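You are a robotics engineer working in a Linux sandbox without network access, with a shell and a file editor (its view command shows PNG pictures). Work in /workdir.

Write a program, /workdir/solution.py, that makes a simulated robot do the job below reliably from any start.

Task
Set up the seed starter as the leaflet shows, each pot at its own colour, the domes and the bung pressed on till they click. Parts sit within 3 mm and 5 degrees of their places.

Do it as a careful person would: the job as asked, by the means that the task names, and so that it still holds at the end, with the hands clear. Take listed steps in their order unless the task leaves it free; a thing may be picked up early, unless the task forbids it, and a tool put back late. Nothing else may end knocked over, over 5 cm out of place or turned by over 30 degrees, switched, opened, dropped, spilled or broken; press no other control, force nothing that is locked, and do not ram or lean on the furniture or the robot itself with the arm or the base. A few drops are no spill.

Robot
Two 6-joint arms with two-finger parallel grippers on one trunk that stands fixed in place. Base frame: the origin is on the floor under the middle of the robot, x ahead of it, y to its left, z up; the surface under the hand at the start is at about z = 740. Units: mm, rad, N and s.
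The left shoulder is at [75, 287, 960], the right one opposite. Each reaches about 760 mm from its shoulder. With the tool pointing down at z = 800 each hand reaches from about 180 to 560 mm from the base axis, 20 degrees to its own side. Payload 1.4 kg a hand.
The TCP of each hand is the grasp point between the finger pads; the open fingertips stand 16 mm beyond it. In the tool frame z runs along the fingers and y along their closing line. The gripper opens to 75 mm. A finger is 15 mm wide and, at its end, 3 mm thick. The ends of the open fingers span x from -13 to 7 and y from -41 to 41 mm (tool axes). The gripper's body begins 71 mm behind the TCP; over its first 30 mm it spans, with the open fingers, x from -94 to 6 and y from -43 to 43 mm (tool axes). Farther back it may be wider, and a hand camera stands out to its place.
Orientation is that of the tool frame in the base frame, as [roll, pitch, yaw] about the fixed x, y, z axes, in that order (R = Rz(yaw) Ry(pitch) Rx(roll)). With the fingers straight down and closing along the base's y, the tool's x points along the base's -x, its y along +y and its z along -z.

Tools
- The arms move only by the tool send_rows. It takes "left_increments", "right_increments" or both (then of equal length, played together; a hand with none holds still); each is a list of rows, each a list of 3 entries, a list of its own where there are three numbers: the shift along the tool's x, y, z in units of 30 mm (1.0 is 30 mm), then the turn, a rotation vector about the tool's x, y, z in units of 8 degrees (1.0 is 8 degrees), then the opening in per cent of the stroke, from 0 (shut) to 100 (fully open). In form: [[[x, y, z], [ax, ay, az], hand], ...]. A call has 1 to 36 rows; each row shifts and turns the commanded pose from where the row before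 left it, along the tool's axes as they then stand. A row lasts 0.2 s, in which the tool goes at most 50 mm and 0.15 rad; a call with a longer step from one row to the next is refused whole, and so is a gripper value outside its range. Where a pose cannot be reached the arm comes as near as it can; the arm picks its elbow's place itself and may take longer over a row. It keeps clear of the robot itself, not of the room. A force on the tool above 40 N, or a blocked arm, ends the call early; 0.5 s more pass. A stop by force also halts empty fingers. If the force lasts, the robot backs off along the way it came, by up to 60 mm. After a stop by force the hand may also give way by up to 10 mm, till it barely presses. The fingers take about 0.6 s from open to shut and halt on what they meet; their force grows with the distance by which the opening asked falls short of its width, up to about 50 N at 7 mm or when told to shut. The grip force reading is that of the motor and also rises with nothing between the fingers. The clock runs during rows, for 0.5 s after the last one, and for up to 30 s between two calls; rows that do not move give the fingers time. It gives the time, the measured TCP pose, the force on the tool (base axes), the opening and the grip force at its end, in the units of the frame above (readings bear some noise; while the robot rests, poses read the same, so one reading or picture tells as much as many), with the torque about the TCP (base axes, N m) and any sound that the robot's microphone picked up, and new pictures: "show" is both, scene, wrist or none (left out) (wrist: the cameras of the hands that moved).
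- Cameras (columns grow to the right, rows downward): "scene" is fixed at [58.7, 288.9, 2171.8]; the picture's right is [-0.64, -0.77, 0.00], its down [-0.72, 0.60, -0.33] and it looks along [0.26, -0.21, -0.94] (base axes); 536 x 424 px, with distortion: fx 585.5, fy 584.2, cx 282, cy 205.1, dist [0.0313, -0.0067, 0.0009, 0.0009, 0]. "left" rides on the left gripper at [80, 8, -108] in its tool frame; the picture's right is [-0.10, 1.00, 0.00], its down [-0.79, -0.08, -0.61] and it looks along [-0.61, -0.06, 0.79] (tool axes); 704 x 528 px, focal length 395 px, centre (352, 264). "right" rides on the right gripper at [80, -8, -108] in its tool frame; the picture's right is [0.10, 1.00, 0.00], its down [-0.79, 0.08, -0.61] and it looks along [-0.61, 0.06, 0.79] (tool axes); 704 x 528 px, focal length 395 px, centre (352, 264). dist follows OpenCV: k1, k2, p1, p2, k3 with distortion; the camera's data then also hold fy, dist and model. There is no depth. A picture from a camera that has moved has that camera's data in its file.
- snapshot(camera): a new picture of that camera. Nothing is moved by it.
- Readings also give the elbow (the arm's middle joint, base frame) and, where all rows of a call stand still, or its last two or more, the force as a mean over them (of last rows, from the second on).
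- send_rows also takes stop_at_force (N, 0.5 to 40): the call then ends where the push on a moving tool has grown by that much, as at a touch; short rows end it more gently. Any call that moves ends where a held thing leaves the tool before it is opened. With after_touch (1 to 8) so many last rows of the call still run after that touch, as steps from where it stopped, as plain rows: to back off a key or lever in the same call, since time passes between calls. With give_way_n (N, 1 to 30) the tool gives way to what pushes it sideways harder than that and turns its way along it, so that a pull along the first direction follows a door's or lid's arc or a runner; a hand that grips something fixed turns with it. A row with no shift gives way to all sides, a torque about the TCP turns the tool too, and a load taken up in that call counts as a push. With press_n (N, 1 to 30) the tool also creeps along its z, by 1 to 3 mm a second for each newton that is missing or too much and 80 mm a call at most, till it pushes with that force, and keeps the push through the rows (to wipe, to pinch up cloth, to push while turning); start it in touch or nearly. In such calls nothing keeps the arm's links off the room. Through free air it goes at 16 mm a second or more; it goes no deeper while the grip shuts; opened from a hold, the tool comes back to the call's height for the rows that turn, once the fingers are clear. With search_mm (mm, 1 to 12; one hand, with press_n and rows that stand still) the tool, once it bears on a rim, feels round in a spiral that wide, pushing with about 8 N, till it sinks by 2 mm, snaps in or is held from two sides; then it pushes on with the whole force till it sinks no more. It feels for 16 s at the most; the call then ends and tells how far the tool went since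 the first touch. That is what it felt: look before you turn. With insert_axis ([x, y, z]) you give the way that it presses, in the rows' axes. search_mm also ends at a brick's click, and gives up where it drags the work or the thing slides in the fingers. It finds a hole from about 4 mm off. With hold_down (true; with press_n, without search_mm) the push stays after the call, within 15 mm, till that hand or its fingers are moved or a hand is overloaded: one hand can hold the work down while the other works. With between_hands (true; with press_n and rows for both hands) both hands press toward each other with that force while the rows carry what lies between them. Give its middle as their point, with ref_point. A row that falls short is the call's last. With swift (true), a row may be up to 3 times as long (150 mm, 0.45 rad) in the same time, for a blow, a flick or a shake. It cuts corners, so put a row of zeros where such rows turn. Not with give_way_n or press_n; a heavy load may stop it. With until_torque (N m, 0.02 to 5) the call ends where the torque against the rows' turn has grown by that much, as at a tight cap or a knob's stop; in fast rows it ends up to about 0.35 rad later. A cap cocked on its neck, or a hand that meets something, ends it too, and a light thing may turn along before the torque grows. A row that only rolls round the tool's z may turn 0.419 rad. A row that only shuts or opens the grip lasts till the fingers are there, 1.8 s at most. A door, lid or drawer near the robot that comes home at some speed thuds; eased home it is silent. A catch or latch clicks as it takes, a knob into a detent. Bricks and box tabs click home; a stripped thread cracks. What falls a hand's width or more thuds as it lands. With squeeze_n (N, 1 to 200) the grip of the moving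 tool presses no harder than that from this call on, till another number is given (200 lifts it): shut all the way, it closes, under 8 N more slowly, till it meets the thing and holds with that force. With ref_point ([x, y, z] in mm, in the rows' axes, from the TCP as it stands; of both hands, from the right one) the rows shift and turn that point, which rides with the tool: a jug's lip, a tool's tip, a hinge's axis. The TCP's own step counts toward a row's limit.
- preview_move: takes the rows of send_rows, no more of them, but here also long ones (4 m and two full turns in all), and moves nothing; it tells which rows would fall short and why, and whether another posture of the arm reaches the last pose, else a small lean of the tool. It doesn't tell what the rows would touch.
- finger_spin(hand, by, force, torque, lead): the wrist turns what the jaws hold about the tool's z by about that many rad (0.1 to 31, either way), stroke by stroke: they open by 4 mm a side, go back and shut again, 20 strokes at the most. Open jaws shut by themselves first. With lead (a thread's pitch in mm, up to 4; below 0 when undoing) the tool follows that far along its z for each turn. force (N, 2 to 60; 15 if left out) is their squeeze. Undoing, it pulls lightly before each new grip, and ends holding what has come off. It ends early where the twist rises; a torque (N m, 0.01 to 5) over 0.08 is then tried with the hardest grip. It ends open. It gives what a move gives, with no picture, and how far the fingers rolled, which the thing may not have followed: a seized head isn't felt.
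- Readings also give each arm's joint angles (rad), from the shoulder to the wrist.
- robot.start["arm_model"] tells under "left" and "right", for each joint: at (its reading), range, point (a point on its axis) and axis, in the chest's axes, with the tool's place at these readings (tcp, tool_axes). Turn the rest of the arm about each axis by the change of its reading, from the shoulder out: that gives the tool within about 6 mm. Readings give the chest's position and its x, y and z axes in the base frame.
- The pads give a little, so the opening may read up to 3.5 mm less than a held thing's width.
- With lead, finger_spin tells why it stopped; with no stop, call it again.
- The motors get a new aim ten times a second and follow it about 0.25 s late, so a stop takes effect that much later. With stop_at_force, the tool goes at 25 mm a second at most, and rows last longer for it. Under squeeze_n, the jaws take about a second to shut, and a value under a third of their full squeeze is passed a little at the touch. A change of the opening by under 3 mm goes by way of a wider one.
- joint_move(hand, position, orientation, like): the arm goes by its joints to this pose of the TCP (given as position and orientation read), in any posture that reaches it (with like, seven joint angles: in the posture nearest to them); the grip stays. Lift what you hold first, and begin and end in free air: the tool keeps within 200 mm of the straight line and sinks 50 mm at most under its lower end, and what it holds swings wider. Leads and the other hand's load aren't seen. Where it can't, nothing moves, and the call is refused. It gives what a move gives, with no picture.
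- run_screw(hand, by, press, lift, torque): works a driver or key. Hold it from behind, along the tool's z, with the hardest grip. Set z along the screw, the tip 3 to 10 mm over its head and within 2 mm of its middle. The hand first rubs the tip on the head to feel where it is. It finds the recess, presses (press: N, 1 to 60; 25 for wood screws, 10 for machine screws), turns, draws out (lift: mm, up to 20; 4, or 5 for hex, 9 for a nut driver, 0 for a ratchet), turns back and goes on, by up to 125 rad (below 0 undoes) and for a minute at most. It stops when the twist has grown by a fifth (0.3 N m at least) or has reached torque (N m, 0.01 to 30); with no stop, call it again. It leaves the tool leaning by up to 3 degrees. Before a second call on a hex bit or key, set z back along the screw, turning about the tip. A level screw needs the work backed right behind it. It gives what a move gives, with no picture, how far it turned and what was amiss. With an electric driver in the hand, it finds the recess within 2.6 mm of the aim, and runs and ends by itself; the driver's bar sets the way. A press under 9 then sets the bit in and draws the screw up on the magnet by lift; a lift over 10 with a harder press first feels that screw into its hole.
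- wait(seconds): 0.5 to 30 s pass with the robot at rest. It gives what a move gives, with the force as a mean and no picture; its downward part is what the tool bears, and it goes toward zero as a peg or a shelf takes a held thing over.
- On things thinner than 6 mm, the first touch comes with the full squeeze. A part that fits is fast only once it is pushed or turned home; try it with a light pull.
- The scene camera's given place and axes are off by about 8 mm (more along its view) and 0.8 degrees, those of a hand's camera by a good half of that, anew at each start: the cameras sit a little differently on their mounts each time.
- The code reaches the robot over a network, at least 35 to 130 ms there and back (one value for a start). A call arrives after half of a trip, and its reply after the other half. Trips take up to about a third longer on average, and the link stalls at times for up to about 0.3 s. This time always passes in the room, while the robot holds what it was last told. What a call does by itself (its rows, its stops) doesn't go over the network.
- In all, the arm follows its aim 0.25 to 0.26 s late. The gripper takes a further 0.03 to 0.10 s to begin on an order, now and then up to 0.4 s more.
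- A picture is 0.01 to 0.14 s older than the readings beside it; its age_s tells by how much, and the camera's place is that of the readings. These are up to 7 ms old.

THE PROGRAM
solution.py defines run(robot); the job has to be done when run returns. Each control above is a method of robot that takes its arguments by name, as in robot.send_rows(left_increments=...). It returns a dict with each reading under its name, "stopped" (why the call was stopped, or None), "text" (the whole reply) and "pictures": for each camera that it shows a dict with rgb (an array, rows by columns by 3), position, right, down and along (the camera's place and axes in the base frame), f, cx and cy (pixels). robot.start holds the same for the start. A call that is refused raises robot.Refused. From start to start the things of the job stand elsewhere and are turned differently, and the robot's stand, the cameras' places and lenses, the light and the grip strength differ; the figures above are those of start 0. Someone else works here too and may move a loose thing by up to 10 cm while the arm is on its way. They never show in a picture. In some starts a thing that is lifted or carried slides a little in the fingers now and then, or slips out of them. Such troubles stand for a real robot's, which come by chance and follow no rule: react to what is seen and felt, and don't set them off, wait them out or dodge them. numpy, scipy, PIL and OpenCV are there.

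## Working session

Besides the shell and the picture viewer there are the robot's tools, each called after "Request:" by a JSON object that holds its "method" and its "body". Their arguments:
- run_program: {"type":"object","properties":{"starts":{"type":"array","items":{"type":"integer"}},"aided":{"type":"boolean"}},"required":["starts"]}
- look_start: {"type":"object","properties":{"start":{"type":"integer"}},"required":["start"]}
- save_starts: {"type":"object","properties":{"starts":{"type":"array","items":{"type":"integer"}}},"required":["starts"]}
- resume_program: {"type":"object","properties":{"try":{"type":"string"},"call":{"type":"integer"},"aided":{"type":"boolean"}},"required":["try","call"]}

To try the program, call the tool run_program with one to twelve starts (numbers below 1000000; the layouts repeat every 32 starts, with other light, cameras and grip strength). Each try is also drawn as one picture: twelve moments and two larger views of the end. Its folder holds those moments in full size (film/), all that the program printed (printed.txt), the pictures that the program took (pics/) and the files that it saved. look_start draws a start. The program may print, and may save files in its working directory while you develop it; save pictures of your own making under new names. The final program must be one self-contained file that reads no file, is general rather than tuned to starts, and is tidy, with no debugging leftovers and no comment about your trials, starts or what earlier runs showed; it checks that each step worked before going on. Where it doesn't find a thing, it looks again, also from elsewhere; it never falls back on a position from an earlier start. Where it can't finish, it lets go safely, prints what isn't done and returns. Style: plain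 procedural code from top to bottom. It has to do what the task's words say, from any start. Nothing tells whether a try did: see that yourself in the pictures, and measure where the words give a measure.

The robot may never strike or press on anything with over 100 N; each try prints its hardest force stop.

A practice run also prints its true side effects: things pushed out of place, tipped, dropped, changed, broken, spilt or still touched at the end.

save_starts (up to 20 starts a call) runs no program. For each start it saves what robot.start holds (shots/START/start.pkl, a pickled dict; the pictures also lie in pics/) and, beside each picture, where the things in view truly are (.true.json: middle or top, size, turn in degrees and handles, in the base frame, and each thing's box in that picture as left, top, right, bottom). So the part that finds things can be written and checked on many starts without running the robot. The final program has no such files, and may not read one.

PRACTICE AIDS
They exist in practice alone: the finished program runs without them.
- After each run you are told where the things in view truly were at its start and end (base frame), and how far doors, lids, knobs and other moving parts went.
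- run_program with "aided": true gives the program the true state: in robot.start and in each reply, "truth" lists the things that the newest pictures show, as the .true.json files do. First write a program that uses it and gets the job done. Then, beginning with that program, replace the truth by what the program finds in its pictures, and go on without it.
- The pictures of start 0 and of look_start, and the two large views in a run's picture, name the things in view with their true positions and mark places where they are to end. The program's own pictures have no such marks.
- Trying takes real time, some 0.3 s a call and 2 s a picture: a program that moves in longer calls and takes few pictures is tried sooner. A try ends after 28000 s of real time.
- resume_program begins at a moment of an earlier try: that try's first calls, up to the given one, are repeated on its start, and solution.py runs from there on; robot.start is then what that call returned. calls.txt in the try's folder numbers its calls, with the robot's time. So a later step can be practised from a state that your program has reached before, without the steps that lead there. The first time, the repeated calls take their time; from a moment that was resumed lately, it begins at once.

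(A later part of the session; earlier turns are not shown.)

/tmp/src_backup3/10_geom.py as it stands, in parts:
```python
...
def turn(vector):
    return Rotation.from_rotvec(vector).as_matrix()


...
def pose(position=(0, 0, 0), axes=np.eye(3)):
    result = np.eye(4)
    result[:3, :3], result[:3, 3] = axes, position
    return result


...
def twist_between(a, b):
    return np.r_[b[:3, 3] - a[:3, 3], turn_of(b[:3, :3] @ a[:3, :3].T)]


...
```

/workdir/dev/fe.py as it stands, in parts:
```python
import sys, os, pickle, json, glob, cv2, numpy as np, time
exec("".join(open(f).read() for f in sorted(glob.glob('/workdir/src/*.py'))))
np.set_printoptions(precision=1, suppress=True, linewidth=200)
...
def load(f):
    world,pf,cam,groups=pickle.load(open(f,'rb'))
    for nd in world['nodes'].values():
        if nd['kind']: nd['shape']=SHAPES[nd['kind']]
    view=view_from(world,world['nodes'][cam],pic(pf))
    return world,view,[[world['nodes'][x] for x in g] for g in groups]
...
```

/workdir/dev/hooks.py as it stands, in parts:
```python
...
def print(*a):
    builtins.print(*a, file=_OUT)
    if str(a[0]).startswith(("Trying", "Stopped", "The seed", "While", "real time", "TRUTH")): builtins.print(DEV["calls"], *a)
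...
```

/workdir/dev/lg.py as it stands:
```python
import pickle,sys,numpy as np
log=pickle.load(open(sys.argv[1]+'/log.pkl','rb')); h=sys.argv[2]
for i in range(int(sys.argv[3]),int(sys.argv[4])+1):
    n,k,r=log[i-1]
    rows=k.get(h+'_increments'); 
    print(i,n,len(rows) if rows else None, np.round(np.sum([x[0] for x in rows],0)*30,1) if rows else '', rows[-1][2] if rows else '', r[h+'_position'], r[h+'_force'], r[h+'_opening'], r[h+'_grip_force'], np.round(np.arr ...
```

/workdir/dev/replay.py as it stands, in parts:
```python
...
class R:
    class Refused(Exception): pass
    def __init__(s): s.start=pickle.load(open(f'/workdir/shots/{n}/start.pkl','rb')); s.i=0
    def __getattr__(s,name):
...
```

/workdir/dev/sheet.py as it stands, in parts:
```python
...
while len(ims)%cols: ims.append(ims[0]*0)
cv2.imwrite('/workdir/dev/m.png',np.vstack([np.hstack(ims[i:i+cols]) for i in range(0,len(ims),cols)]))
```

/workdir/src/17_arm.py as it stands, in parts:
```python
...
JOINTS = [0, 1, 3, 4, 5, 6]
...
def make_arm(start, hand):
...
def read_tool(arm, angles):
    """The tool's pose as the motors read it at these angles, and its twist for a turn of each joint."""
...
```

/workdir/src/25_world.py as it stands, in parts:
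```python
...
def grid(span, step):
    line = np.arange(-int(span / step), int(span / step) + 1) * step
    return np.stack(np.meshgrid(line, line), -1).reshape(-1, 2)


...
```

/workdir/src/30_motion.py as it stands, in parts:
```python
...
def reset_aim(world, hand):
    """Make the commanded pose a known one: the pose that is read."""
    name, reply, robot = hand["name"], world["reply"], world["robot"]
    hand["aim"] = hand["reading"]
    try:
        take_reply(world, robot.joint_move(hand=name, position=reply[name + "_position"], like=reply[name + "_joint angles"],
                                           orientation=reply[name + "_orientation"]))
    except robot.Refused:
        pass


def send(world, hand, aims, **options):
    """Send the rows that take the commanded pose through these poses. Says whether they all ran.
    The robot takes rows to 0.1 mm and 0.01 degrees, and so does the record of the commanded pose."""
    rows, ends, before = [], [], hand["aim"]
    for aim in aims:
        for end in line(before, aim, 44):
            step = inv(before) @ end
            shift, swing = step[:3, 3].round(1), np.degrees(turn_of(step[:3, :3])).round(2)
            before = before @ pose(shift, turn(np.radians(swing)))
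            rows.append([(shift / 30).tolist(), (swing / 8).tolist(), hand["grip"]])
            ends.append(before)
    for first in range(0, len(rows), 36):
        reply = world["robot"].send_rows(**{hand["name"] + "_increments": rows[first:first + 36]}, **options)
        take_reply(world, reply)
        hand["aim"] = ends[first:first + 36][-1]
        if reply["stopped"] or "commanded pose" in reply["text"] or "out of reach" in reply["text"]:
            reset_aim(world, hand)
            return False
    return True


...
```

```bash
cd /workdir; awk '/===== bung/{p=1} p' runs/028_start1/trace.txt | cut -c1-230 | head -50; grep -h "find_in\|SLID\|feel" runs/028_start*/trace.txt | cut -c1-200 | head -60
```

```text
===== bung on deck
== checkpoint at365 call 365 time 722.2 real 717
 grip bung right lean 16 yaw 0.06 0.0s
 366 move right [ 443. -276.  842.] err [19.9 -9.5  3.6] [-0.3  0.6  4. ] elb 1.67
 367 move left [408.  26. 972.] err [-0.   0.3  0.9] [ 0.  -0.1  0.2] elb 1.23
  fit v368_right 0.3s trough:0.98/87/3.7 deck:0.89/27/3.9 float:1.00/35/3.0
 369 move right [ 443. -276.  810.] err [19.4 -9.3  4.2] [-0.1  0.4  4. ] elb 1.73
  fit v370_right 0.2s trough:0.95/80/2.7 deck:0.91/24/2.8 float:1.00/14/2.6
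 371 ease right [ 19.8 -11.2  13.2] -> [18.1 -9.   1.7] [-0.   0.9  9.2] +++--- F [4.3, -1.5, -1.3]
 372 ease right [18.1 -9.   1.7] -> [18.8 -9.1  0.9] [-0.1  0.9 13.2] -+-+-- F [3.8, 0.0, -0.2]
 373 ease right [18.8 -9.1  0.9] -> [18.3 -8.7  1.3] [0.1 0.7 6.1] .-+-++ F [-0.6, -0.7, -0.9]
 374 ease right [18.3 -8.7  1.3] -> [18.6 -9.1  1.5] [-0.2  0.9 11.2] .+-+-- F [1.0, -0.1, -0.4]
 375 ease right [18.6 -9.1 23. ] -> [21.  -9.6  5.8] [-0.2  1.5 15.2] -+---- F [2.6, -0.5, -0.3]
 376 ease right [21.  -9.6  5.8] -> [19.5 -9.   0.9] [-0.   0.6  6.3] .-+-++ F [3.0, -1.2, -0.8]
 377 ease right [19.5 -9.   0.9] -> [19.1 -8.9  2.1] [-0.1  1.1 10.4] .+-+-- F [3.6, -0.5, -1.4]
 378 ease right [19.1 -8.9  2.1] -> [18.9 -9.2  2.3] [-0.   0.8 14. ] --+--- F [3.7, 1.0, -0.9]
  fit v379_right 0.3s trough:1.00/27/1.6 deck:0.66/11/1.7 blue:1.00/2/1.5
 380 ease right [ 18.7 -10.9   0.8] -> [19.2 -8.7  1.1] [-0.   0.6  6.2] +-+-++ F [3.4, 0.0, -2.0]
 381 ease right [19.2 -8.7  1.1] -> [19.4 -8.4  1.8] [-0.1  1.  10.3] .+-+-- F [3.8, -0.1, -0.7]
 382 ease right [19.4 -8.4  1.8] -> [19.2 -8.3  1.7] [ 0.1  0.9 14.2] -.++-- F [3.2, -0.6, -0.9]
 383 ease right [19.2 -8.3  1.7] -> [18.2 -8.4  1.1] [0.1 0.6 6.5] .-+-++ F [3.2, 0.2, -1.0]
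 385 set_grip 0 F [-3.8, 0.6, -0.4] open 0.0 gf 45.5 elb 1.65 dz -2.6
Trying again: the fingers missed the bung.
 387 set_grip 55 F [-1.2, -0.2, -0.2] open 55.2 gf 0.0 elb 1.51 dz -0.5
 grip bung right lean 16 yaw 0.06 0.0s
 388 move right [ 443. -276.  842.] err [19.3 -8.   2.6] [0.1 0.4 4.1] elb 1.68
  fit v389_right 0.3s trough:0.98/86/2.7 deck:0.95/27/2.8 float:1.00/35/1.9
 390 move right [ 443. -276.  810.] err [19.5 -9.1  2.5] [-0.4  0.5  4.1] elb 1.73
  fit v391_right 0.2s trough:0.94/78/0.8 deck:0.91/24/0.9 float:1.00/17/0.6
 392 ease right [19.3 -9.4 11.8] -> [18.5 -9.   2. ] [-0.2  1.   8.2] .++--- F [6.1, -1.2, -1.6]
 393 ease right [18.5 -9.   2. ] -> [18.3 -8.8  1. ] [-0.1  0.8 12. ] ..+--- F [2.7, -0.4, 0.1]
 394 ease right [18.3 -8.8  1. ] -> [19.4 -8.5  1.8] [-0.1  0.6  5.9] ...-++ F [6.1, -1.1, -2.0]
 395 ease right [19.4 -8.5  1.8] -> [18.9 -9.2  2.3] [0.1 0.8 9.9] -+-+-- F [4.5, -0.2, -0.9]
 396 ease right [18.9 -9.2 23.8] -> [19.5 -9.5  4.9] [-0.1  1.4 14.9] .++--- F [1.4, -0.5, 0.3]
 397 ease right [19.5 -9.5  4.9] -> [20.  -9.1  1.6] [-0.   0.5  6.2] .-+-++ F [6.0, -0.8, -1.9]
 398 ease right [20.  -9.1  1.6] -> [19.5 -8.9  1.5] [-0.   0.9 10.4] .+-+-- F [3.3, -0.4, -0.9]
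 399 ease right [19.5 -8.9  1.5] -> [18.5 -8.6  1.7] [0.1 0.6 5.6] .-+-++ F [3.0, -0.7, -1.2]
  fit v400_right 0.3s trough:0.98/41/1.2 deck:0.94/14/1.3 float:1.00/6/0.8
 401 ease right [18.1 -9.3  0.8] -> [23.7 -9.3  8. ] [-0.4  4.2 12.8] ++-+-- F [-2.4, -1.1, 0.3]
 402 ease right [23.7 -9.3  8. ] -> [19.6 -8.2  2.1] [ 0.1  0.8 14.6] --+--- F [5.8, -0.8, -2.1]
 403 ease right [19.6 -8.2  2.1] -> [18.8 -8.4  1.4] [-0.   0.8  6.1] .-+-++ F [3.6, -0.3, -0.1]
 404 ease right [18.8 -8.4  1.4] -> [19.3 -8.5  0.8] [ 0.1  1.  10.2] .+-+-- F [5.4, -0.7, -2.1]
 406 set_grip 0 F [-2.5, 0.1, 0.7] open 0.0 gf 45.4 elb 1.63 dz -2.6
Trying again: the fingers missed the bung.
 408 set_grip 55 F [-3.2, 0.0, 0.3] open 55.2 gf 0.0 elb 1.47 dz -0.1
 grip bung right lean 16 yaw 0.06 0.0s
 409 move right [ 443. -276.  842.] err [20.9 -7.9  4.3] [-0.2  0.7  3.8] elb 1.66
  fit v410_right 0.3s trough:0.99/87/2.2 deck:0.97/28/2.2 float:0.97/35/1.6
 411 move right [ 443. -276.  810.] err [20.  -8.5  6.3] [-0.1  0.2  4.3] elb 1.73
  fit v412_right 0.3s trough:0.95/79/0.6 deck:0.91/25/0.7 float:1.00/20/0.7
 41 feel 5 [0.4 0.2 9.5] -> [-0.2 -0.3  0.3] F [-1.0, -0.4, 2.1]
  find_in block 1 0.1s [ 527.8 -319.   748. ] False 0.41 26 -> [ 527.8 -319.   748. ] False 0.41 
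  find_in orange 0.0s [439.4 450.2 748. ] False 0.13 35 -> [439.4 450.2 748. ] False 0.13 
 73 feel 5 [-0.5  0.4  5.1] -> [-1.8 -0.7 -0.3] F [-1.7, 1.3, 3.1]
 298 feel 5 [ 1.8  2.4 12.1] -> [ 0.7  1.8 11.6] F [5.2, 4.4, 6.3]
 299 feel 8 [ 0.7  1.8 11.6] -> [ 3.1  2.8 10.5] F [1.2, 1.2, 3.5]
 305 feel 5 [ 1.   2.  12.8] -> [ 2.1  2.1 11.6] F [-2.6, -1.9, 2.2]
 306 feel 8 [ 2.1  2.1 11.6] -> [ 3.3  2.7 11.5] F [2.0, 1.7, 3.1]
 343 feel 5 [ 2.6  1.6 23.4] -> [-3.3 -0.8 13.5] F [-0.1, -0.2, 3.7]
 381 feel 5 [ 0.9 -0.1  6.4] -> [0.6 0.1 4.2] F [1.7, -0.1, 5.3]
 45 feel 5 [ 0.5 -0.1  9.8] -> [ 0.6 -0.4  1. ] F [1.4, 0.6, 0.5]
  find_in orange 0.0s [447.3 441.6 747.9] False 0.31 18 -> [447.3 441.6 747.9] False 0.31 
 132 feel 5 [ 1.3 -0.5 27.7] -> [-4.4  2.4 12.3] F [0.1, 0.4, 0.5]
  held dome 1 change [ 2.8 -2.4 -0.5] [1.  0.1 0. ] open 14.3 SLID
  held dome 3 change [ 0.7 -5.8 -0.6] [-0.2  0.1  0. ] open 14.5 SLID
 357 feel 5 [-2.  -0.8 12.1] -> [-2.5 -1.7  3.5] F [-0.4, 0.2, 0.7]
```

```bash
cd /workdir; python3 dev/lg.py runs/028_start1 right 360 372; python3 - <<'E'
import pickle
log=pickle.load(open('/workdir/runs/028_start1/log.pkl','rb'))
print(log[365][2]['text'])
E
awk '/===== dome/{p=1} p' runs/028_start1/trace.txt | cut -c1-200 | head -130 | grep -v "fit v"
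```

```text
360 send_rows 6 [20.8 -6.7  1.2] 0.0 [517.5, 7.5, 866.4] [0.7, 0.9, 2.0] 14.5 59.1 [0.6   0.761 1.309 0.447 1.644 0.168] None snap 714.7
361 send_rows 6 [-27.5   1.5  -9.3] 0.0 [518.6, 6.8, 867.7] [1.6, 1.7, 0.1] 14.5 59.4 [0.586 0.759 1.309 0.443 1.588 0.108] None None 716.5
362 send_rows 1 [-1.5 -1.  -0.5] 0.0 [518.8, 6.4, 868.0] [2.7, 2.5, 0.0] 14.5 59.2 [0.576 0.757 1.309 0.443 1.541 0.051] None None 717.4
363 send_rows 2 [0. 0. 0.] 53.333333333333336 [519.1, 5.7, 867.3] [3.9, 1.9, -0.6] 40.3 0.0 [0.574 0.757 1.311 0.442 1.538 0.049] None None 718.6
364 send_rows 7 [-15.8   0.2 -22.9] 53.333333333333336 [518.6, 3.0, 887.6] [-0.6, 0.4, -1.1] 40.3 0.0 [ 0.559  0.719  1.304  0.473  1.485 -0.016] None None 720.7
365 send_rows 4 [-18.   -0.3 -22.6] 53.333333333333336 [520.3, -0.2, 914.9] [-1.2, -0.3, -2.5] 40.3 0.1 [ 0.543  0.703  1.218  0.581  1.438 -0.075] None None 722.2
366 send_rows 18 [ 170.2 -232.5   -5.9] 73.33333333333333 [467.5, -284.7, 843.8] [0.9, -0.2, 1.4] 55.4 0.0 [ 0.031  0.543  1.67   0.668  1.541 -0.047] None None 726.5
367 send_rows None   [467.3, -284.8, 843.7] [0.3, 0.9, 1.5] 55.4 0.1 [ 0.03   0.543  1.67   0.668  1.541 -0.047] None None 728.5
368 send_rows 1 [0. 0. 0.] 73.33333333333333 [467.3, -284.8, 843.6] [0.2, 1.0, 1.3] 55.4 0.0 [ 0.03   0.543  1.67   0.668  1.541 -0.047] None None 729.4
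369 send_rows 5 [ 9.1  3.2 28.9] 73.33333333333333 [467.1, -285.3, 812.2] [-3.6, -0.5, 1.0] 55.4 0.1 [ 0.031  0.59   1.733  0.553  1.545 -0.049] None None 731.4
370 send_rows 1 [0. 0. 0.] 73.33333333333333 [466.9, -285.3, 811.8] [-0.4, -0.2, 1.9] 55.4 0.1 [ 0.031  0.592  1.733  0.553  1.543 -0.049] None None 732.2
371 send_rows 9 [-4.6  5.7  0. ] 73.33333333333333 [464.9, -283.3, 800.0] [4.3, -1.5, -1.3] 55.4 0.1 [ 0.035  0.616  1.745  0.529  1.52  -0.134] None None 734.9
372 send_rows 7 [-0.4  0.9  0.5] 73.33333333333333 [465.3, -283.5, 799.2] [3.8, 0.0, -0.2] 55.4 0.1 [ 0.033  0.621  1.74   0.532  1.501 -0.202] None None 737.0
time_s: 726.5
left_position: [433.0, 95.2, 987.0]
left_orientation: [3.087, 0.365, 1.993]
left_force: [-1.3, 1.2, -0.5]
left_wrist_torque: [0.0, 0.06, -0.03]
left_opening: 62.4
left_grip_force: 0.0
left_joint angles: [0.492, 0.436, 0.0, 1.26, 1.119, 1.396, -0.618]
left_elbow: [176.0, 238.0, 1199.2]
right_position: [467.5, -284.7, 843.8]
right_orientation: [3.124, 0.26, -3.063]
right_force: [0.9, -0.2, 1.4]
right_wrist_torque: [0.03, 0.12, -0.05]
right_opening: 55.4
right_grip_force: 0.0
right_joint angles: [0.031, 0.543, 0.0, 1.67, 0.668, 1.541, -0.047]
right_elbow: [215.9, -294.9, 1186.0]
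right joints allow a turn about the tool's z of: [2.094, -2.094]
chest position: [-0.0, -0.0, 959.9]
chest axes: [[1.0, 0.0, 0.0], [0.0, 1.0, 0.0], [0.0, 0.0, 1.0]]
===== dome on purple
== checkpoint at253 call 253 time 502.2 real 491
 grip dome 2 right lean 46 yaw 0.27 0.2s
 254 move right [ 612. -148.  877.] err [-1.6 -2.8  0.4] [ 0.2 -0.3 -0.4] elb 1.42
 255 move left [424. 226. 990.] err [ 0.7 -0.6  1.1] [-0.  -0.5 -0.1] elb 1.46
 257 move right [ 613. -148.  845.] err [-3.  -0.   1.4] [ 0.3 -0.3  0. ] elb 1.48
 259 ease right [-2.8 -2.1 11. ] -> [-0.7 -0.2  0.9] [ 0.1 -0.9  0.8] .++--- F [-4.0, -1.9, 2.1]
 260 ease right [-0.7 -0.2 21.4] -> [-1.2 -0.6  1.6] [-0.  -0.7  0.7] .++-+. F [1.3, -0.2, 1.5]
 261 ease right [-1.2 -0.6  1.6] -> [-0.7 -1.6  1.9] [ 0.3 -0.8  0.3] -.+-.+ F [1.8, 0.8, 0.1]
 262 ease right [-0.7 -1.6  1.9] -> [-1.3 -1.8  0.8] [ 0.2 -0.9  1. ] -.+--- F [2.7, 0.9, -0.5]
 263 ease right [-1.3 -1.8  0.8] -> [-1.2 -1.  -0.2] [ 0.3 -1.3  1.5] ..+--- F [2.9, 0.7, -0.3]
 265 ease right [-1.6 -0.   0.4] -> [-0.8 -0.7 -0.8] [ 0.1 -2.1  1.7] ..+-+- F [-1.2, -0.2, -0.3]
 266 ease right [-0.8 -0.7 -0.8] -> [-0.5 -0.6 -1.1] [ 0.4 -2.4  1.5] ..+-.+ F [3.6, 0.9, -0.7]
 267 ease right [-0.5 -0.6 -1.1] -> [-2.3 -0.8 -3.7] [ 0.9 -2.2  1. ] ..+-.+ F [1.8, 0.4, -0.5]
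 268 ease right [-2.3 -0.8 -3.7] -> [-0.1 -0.3 -3. ] [ 1.1 -3.2  1. ] ..+-.- F [3.6, 0.8, -0.6]
 270 set_grip 0 F [1.7, 1.2, 0.0] open 14.1 gf 58.5 elb 1.57 dz 2.1
 271 move right [ 614. -148.  843.] err [-1.9 -1.3 -2.2] [ 0.2  0.  -0. ] elb 1.57
  held dome 2 change [ 1.2 -0.7 -0.9] [-0.1  0.3  0. ] open 14.1 
== checkpoint held272 call 272 time 532.8 real 516
 273 move right [514. 139. 915.] err [ 1.  -2.3  0.4] [ 0.3 -0.3 -0.5] elb 1.04
  held dome 2 change [ 0.1 -0.2 -0.1] [ 0.1 -0.  -0. ] open 14.1 
 276 ease dome 2 [ 1.4 -4.7 18.7] -> [ 0.3 -1.   1.6] [-0.4  0.5  1.6] .++--- F [0.0, -0.6, 0.4]
 277 lower 13.6 moved [ -2.3  -2.8 -13.9] dq [ -0.4  14.6  17.5 -13.7   1.6   0.3] F [-1.5, -1.5, -0.1]
 278 ease dome 2 [-2.2 -3.8  0.2] -> [1.1 0.2 1.3] [0.1 0.6 0.9] ..+-++ F [-0.1, 0.0, 0.9]
  held dome 2 change [-0.1 -0.1 -0. ] [ 0.  -0.1  0. ] open 14.1 
 281 lower 13.2 moved [ -2.4  -3.1 -11.2] dq [ -0.6   9.9  16.6 -10.3   1.1  -0.1] F [-2.4, -1.0, 0.3]
 282 ease dome 2 [-0.4 -1.3 12.4] -> [1.1 0.6 3.7] [0.2 0.7 0.6] .++-.+ F [-0.6, 0.6, 1.8]
   call 283 send_rows None ['heard: snap']
 283 ease dome 2 [1.1 0.6 3.7] -> [0.9 0.2 1.1] [0.2 0.6 0.7] ..+-.- F [-2.9, -3.7, 1.0]
 284 press 4 z 862.6 F [-1.4, 0.1, 2.8] open 14.1 gf 58.6 elb 1.12
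 285 press 0 z 864.0 F [-2.1, -2.3, 0.8] open 14.1 gf 59.3 elb 1.12
 287 set_grip 40 F [0.1, 0.4, -0.1] open 40.1 gf 0.0 elb 1.12 dz 0.4
 288 ease right [  0.   0. -20.] -> [-0.1 -0.1  1.2] [ 1. -1. -0.] .-++.. F [7.2, 7.2, -0.3]
 289 move right [516. 140. 911.] err [ 0.  -0.4  0.3] [ 0.4 -0.3 -0. ] elb 1.09
===== dome on orange
== checkpoint at289 call 289 time 566.9 real 563
 grip dome 1 right lean 37 yaw 0.12 0.1s
 290 move right [ 613. -232.  878.] err [-1.6 -3.5  0.6] [-0.1 -0.1 -0.2] elb 1.25
 291 move left [425. 160. 990.] err [1.3 1.6 0.4] [-0.1 -0.3  0. ] elb 1.40
 293 move right [ 613. -232.  846.] err [-2.3 -0.9  0.8] [ 0.1 -0.1 -0. ] elb 1.32
 295 ease right [-2.4 -2.  11.3] -> [-0.9 -0.8  2.4] [ 0.3 -0.5  1.7] -++--- F [-1.6, -0.2, 0.8]
 296 ease right [-0.9 -0.8 22.9] -> [ 0.3 -0.5  3.6] [ 0.5 -0.4  1.2] .++-++ F [-6.5, -0.7, 1.2]
 297 ease right [ 0.3 -0.5  3.6] -> [-2.8 -1.  -1.4] [0.8 0.  0.7] ..+-.+ F [4.7, 0.3, 0.8]
 298 ease right [-2.8 -1.  -1.4] -> [-2.2 -0.9 -4.2] [ 0.2 -0.7  2.6] ..+--- F [1.7, 0.4, 0.7]
 299 ease right [-2.2 -0.9 -4.2] -> [-0.3  1.   1.2] [ 0.8 -1.9  2. ] +-+-.+ F [7.4, 1.4, -2.3]
 301 ease right [0.2 0.4 1.9] -> [-3.5 -3.9 -2.9] [-0.2 -1.8 -7.2] +.+-++ F [3.3, 0.1, -1.0]
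 302 ease right [-3.5 -3.9 -2.9] -> [-0.9 -2.2 -3.9] [-0.  -2.8 -4.9] -.+--- F [3.5, 0.9, 0.3]
 303 ease right [-0.9 -2.2 -3.9] -> [-0.4 -2.2  1.2] [-0.  -3.3 -3.6] --+--- F [4.6, 2.5, -0.2]
 304 ease right [-0.4 -2.2  1.2] -> [-2.5 -3.1 -3.1] [ 0.9 -3.2  4.9] -.+--- F [-1.4, 0.4, -0.2]
 306 set_grip 0 F [1.4, 0.1, 0.6] open 14.3 gf 59.4 elb 1.47 dz 3.0
 307 move right [ 611. -236.  843.] err [-2.1 -0.2 -1.6] [ 0.1 -0.  -0.1] elb 1.45
  held dome 1 change [ 2.8 -2.4 -0.5] [1.  0.1 0. ] open 14.3 SLID
== checkpoint held308 call 308 time 603.0 real 588
 309 move right [512.  70. 939.] err [-0.4 -1.5 -0.9] [ 0.3 -0.3 -0.1] elb 1.02
  held dome 1 change [ 0.  -0.1 -0.1] [ 0. -0.  0.] open 14.3 
 312 move right [511.  71. 911.] err [-1.4 -2.  -2.6] [-0.1  0.1 -0.1] elb 1.10
 313 ease dome 1 [-3.  -3.2 10.3] -> [ 0.5 -1.3  2.2] [-0.2  0.7 -0.6] -++-++ F [-4.1, -2.8, -1.3]
 314 lower 14.2 moved [ -4.1  -5.1 -15.4] dq [ -3.2  10.4  31.  -16.7  -1.8  -0.2] F [-6.7, -5.7, -0.7]
 315 ease dome 1 [-3.8 -6.5 -0.7] -> [-2.4 -0.8 -2.4] [-0.4  0.8  1.9] ..+--- F [-0.5, -0.4, 0.0]
  held dome 1 change [ 0.  -0.1  0. ] [-0.   0.2  0. ] open 14.3 
 318 ease dome 1 [-3.7  0.3 -2.7] -> [-0.7 -1.2 -4.3] [-0.6  0.6  0.5] ..+-++ F [2.0, 1.3, 0.1]
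 319 lower 7.7 moved [-1.3 -1.5 -6.1] dq [ -0.3   1.7  19.9 -17.4   0.1  -0.1] F [-2.3, -1.0, 0.0]
 320 ease dome 1 [-0.4 -1.4 12. ] -> [0.5 0.1 2.7] [0.2 0.3 0. ] .++-.+ F [-0.2, 0.4, 0.8]
   call 321 send_rows None ['heard: snap']
 321 press 4 z 863.9 F [1.3, 0.9, 3.6] open 14.3 gf 59.0 elb 1.21
 322 press 0 z 865.2 F [-0.3, -0.2, 0.2] open 14.3 gf 59.1 elb 1.21
 324 set_grip 40 F [3.0, 2.8, 1.4] open 40.3 gf 0.1 elb 1.21 dz -0.1
 325 ease right [  0.   0. -20.] -> [-0.5 -0.8  0.7] [ 1.  -1.2 -0. ] .-++.. F [2.7, 2.1, -1.0]
 326 move right [511.  69. 911.] err [0.6 0.5 0.3] [ 0.3 -0.3 -0.1] elb 1.17
===== dome on blue
== checkpoint at326 call 326 time 638.9 real 632
 grip dome 3 right lean 31 yaw -0.03 0.1s
 327 move right [ 614. -316.  879.] err [-2.3 -2.9  1.5] [ 0.1 -0.3 -0.3] elb 1.06
 328 move left [425.  95. 990.] err [-0.8  1.4  0.1] [0.2 0.1 0.1] elb 1.27
 330 move right [ 614. -316.  847.] err [-2.6 -0.7  1.6] [-0.2 -0.1 -0. ] elb 1.14
 332 ease right [-3.2 -2.9 12.5] -> [-2.2 -2.3  2.3] [-0.2 -0.5  2.8] -++--- F [-2.1, 0.6, 0.9]
 333 ease right [-2.2 -2.3  2.3] -> [-2.5 -0.8 -1.2] [ 0.2 -0.8  4.3] --+--- F [-1.3, 0.2, -1.1]
 334 ease right [-2.5 -0.8 19.3] -> [ 0.3 -1.5  5.4] [ 0.5 -1.4  3.5] -++-++ F [1.1, 0.5, 1.1]
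 335 ease right [ 0.3 -1.5  5.4] -> [-3.4 -0.2 -0.6] [-0.1 -0.9  7.4] ..+--- F [-2.8, -0.6, 0.6]
 336 ease right [-3.4 -0.2 -0.6] -> [-2.5 -1.5 -2.3] [-0.1 -1.5  7. ] --+-++ F [0.1, 0.3, 0.1]
 337 ease right [-2.5 -1.5 -2.3] -> [-2.9 -1.5 -4.7] [ 0.6 -1.6  5.5] -.+-.+ F [-0.3, -1.0, -0.2]
 339 ease right [-3.3 -0.8 -4.1] -> [-1.3 -3.7 -0.4] [-0.2 -2.7 -1.5] +-+-++ F [1.3, -1.4, -0.7]
 340 ease right [-1.3 -3.7 -0.4] -> [-2.5 -1.8 -5.4] [ 0.2 -2.9  1.3] -.+--- F [2.2, -1.3, -1.7]
 341 ease right [-2.5 -1.8 -5.4] -> [-2.7 -1.2  1.3] [ 0.2 -3.8  3.1] --+--- F [1.8, 0.1, -1.3]
 342 ease right [-2.7 -1.2  1.3] -> [-0.2 -2.6 -0.7] [ -1.4  -5.3 -10.7] +.+-++ F [1.4, 0.4, -0.2]
 344 set_grip 0 F [4.3, 1.4, 0.1] open 14.5 gf 59.5 elb 1.35 dz 1.3
 345 move right [ 612. -320.  844.] err [-2.7 -1.3 -3. ] [ 0.  -0.3 -0.1] elb 1.33
  held dome 3 change [ 0.7 -5.8 -0.6] [-0.2  0.1  0. ] open 14.5 SLID
== checkpoint held346 call 346 time 676.5 real 655
 347 move right [513.  10. 940.] err [-0.5 -2.1 -0.8] [ 0.1  0.1 -0.1] elb 1.09
  held dome 3 change [ 0.   0.1 -0. ] [-0.2  0.   0. ] open 14.5 
 350 move right [513.  10. 912.] err [-1.4 -1.6  0. ] [ 0.   0.  -0.1] elb 1.20
 351 ease dome 3 [-3.  -2.8 13. ] -> [ 0.6 -1.4  3.6] [-0.   0.5 -0.6] -++-.+ F [0.1, -0.2, 1.0]
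 352 lower 15.6 moved [ -5.1  -5.4 -18.1] dq [-2.  21.6 21.3 -8.9  1.6 -0. ] F [-3.7, -3.3, -0.6]
 353 ease dome 3 [-4.7 -6.9 -1.9] -> [ 0.2 -0.9 -1.4] [-0.2  0.8  1.1] .-+--- F [2.4, 1.9, 0.5]
  held dome 3 change [ 0. -0. -0.] [-0.1  0.1 -0. ] open 14.5 
 356 lower 10.1 moved [-2.4 -2.6 -6.4] dq [ -0.3   2.1  18.4 -10.3   1.6   0.4] F [3.2, 2.0, 1.1]
 357 feel 5 [-2.  -0.8 12.1] -> [-2.5 -1.7  3.5] F [-0.4, 0.2, 0.7]
 358 ease dome 3 [-2.5 -1.7  5.5] -> [ 0.1 -0.6  3.6] [0.1 0.5 0.8] .+.-.. F [-0.9, 0.1, 1.5]
 359 ease dome 3 [ 0.1 -0.6  3.6] -> [-1.  -1.4  2.6] [ 0.1  0.5 -1. ] +.+.++ F [0.7, 0.6, 1.4]
   call 360 send_rows None ['heard: snap']
 360 press 4 z 865.1 F [0.7, 0.9, 2.0] open 14.5 gf 59.1 elb 1.31
 361 press 0 z 866.3 F [1.6, 1.7, 0.1] open 14.5 gf 59.4 elb 1.31
 363 set_grip 40 F [3.9, 1.9, -0.6] open 40.3 gf 0.0 elb 1.31 dz -0.5
 364 ease right [  0.   0. -20.] -> [-0.2 -2.6 -0.1] [ 0.8 -0.7  4. ] ---+-- F [-0.6, 0.4, -1.1]
 365 move right [516.   1. 911.] err [ 1.9 -3.1  2.4] [0.1 0.1 3.4] elb 1.22
```

```bash
cd /workdir; cat > dev/drift.py <<'E'
import sys, pickle, glob, numpy as np
exec("".join(open(f).read() for f in sorted(glob.glob('/workdir/src/*.py'))))
np.set_printoptions(precision=1, suppress=True, linewidth=200)
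d=sys.argv[1]; h=sys.argv[2]; n=int(d.rstrip('/').split('start')[1])%32
log=pickle.load(open(d+'/log.pkl','rb')); arm=make_arm(pickle.load(open(f'/workdir/shots/{n}/start.pkl','rb')),h)
aim=None; out=[]
for i,(nm,k,r) in enumerate(log):
    if nm=='joint_move' and k['hand']==h: aim=pose(k['position'],Rotation.from_euler('xyz',k['orientation']).as_matrix())
    rows=k.get(h+'_increments')
    if not rows or aim is None: continue
    for s,w,g in rows: aim=aim@pose(np.array(s)*30,turn(np.radians(np.array(w)*8)))
    q=np.array(r[h+'_joint angles'])[JOINTS]; rd=pose(r[h+'_position'],Rotation.from_euler('xyz',r[h+'_orientation']).as_matrix())
    t=twist_between(rd,aim); J=read_tool(arm,q)[1]
    lag=np.linalg.solve(J,t)*1000
    out.append((i+1,*lag,*t[:3],*np.degrees(t[3:])))
    if len(sys.argv)>3 and int(sys.argv[3])<=i+1<=int(sys.argv[4]): print(i+1,len(rows),lag,t[:3],np.degrees(t[3:]),q[2],r[h+'_force'],[l for l in r['text'].split('\n') if not l.startswith(('left','right_','right j','time','chest'))])
out=np.array(out)
import matplotlib; matplotlib.use('Agg'); import matplotlib.pyplot as P
f,a=P.subplots(6,1,figsize=(12,9),sharex=True)
for j in range(6): a[j].plot(out[:,0],out[:,1+j],'.'); a[j].set_ylim(-70,70); a[j].grid()
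P.tight_layout(); P.savefig('/workdir/dev/m.png',dpi=80)
E
python3 dev/drift.py runs/028_start1 right 350 366
```

```text
350 5 [ 4.6 22.1 -5.4 -9.6 -1.6 -1.8] [ 0.4  3.7 -8.8] [-0.2  0.3  0.4] 1.197 [0.2, -0.2, 1.7] []
351 5 [  1.9  30.  -18.5  -3.1  -1.2   7.1] [ 2.2  3.4 -9.1] [-0.   0.5 -0.2] 1.215 [0.1, -0.2, 1.0] []
352 9 [  1.7  20.9 -21.7   3.   -1.4   0.5] [ 2.2  3.1 -3.8] [-0.   0.1  0.1] 1.236 [-3.7, -3.3, -0.6] []
353 5 [  0.6  -1.6 -13.9  -2.9 -12.6 -10.7] [2.5 4.2 6. ] [ 0.8 -0.7  1. ] 1.25 [2.4, 1.9, 0.5] []
354 1 [  0.6  -1.7 -14.1  -2.5 -12.6 -10.7] [2.5 4.2 6.1] [ 0.8 -0.7  1. ] 1.25 [2.5, 1.9, 0.9] []
356 7 [  0.2  30.8 -19.9   5.7  -1.5  -1.1] [  1.2   1.2 -10. ] [-0.5  0.8  0.1] 1.269 [3.2, 2.0, 1.1] []
357 29 [  2.   23.8 -14.5  44.9   2.8  -4.5] [ -6.8  -4.2 -12.3] [-2.   2.4  0.2] 1.293 [-0.4, 0.2, 0.7] []
358 4 [  1.7  22.   -2.2 -19.2   1.6   0.4] [ 1.9  2.2 -8.9] [-0.1 -0.   0. ] 1.295 [-0.9, 0.1, 1.5] []
359 11 [18.6 22.4 -4.8 -8.2 68.4 79.2] [ 0.2  2.9 -8.6] [-0.4 -0.3 -4.9] 1.3 [0.7, 0.6, 1.4] []
360 6 [14.8 20.8 12.3 48.3 52.4 67.8] [-14.3  -6.9 -20.1] [-2.6  3.5 -4.1] 1.309 [0.7, 0.9, 2.0] ['heard: snap']
361 6 [14.  -1.  -1.8 -2.4 55.3 60.7] [0.5 1.8 1.4] [-0.2 -0.6 -3.9] 1.309 [1.6, 1.7, 0.1] []
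362 1 [10.  -3.8  1.4 -9.4 45.8 57.6] [1.6 1.6 2.4] [ 0.2 -0.6 -3.6] 1.309 [2.7, 2.5, 0.0] []
363 2 [12.1 -3.3 -2.9 -4.7 48.3 58.6] [1.3 2.3 3.1] [ 0.1 -0.6 -3.6] 1.311 [3.9, 1.9, -0.6] []
364 7 [ 14.  -23.9   9.9 -16.7  51.8  66.3] [ 1.2  3.1 10.6] [ 0.7 -1.3 -4. ] 1.304 [-0.6, 0.4, -1.1] []
365 4 [ 15.3 -26.9  10.7 -20.2  44.1  59.1] [ 0.5  4.6 12.1] [ 0.8 -1.4 -3.3] 1.218 [-1.2, -0.3, -2.5] []
366 18 [ 19.7 -58.9 141.7 -83.5  31.1  83.8] [-21.7   5.9 -11.2] [-0.5  0.1 -4. ] 1.67 [0.9, -0.2, 1.4] []Traceback (most recent call last):
  File "/workdir/dev/drift.py", line 18, in <module>
    import matplotlib; matplotlib.use('Agg'); import matplotlib.pyplot as P
    ^^^^^^^^^^^^^^^^^
ModuleNotFoundError: No module named 'matplotlib'
```

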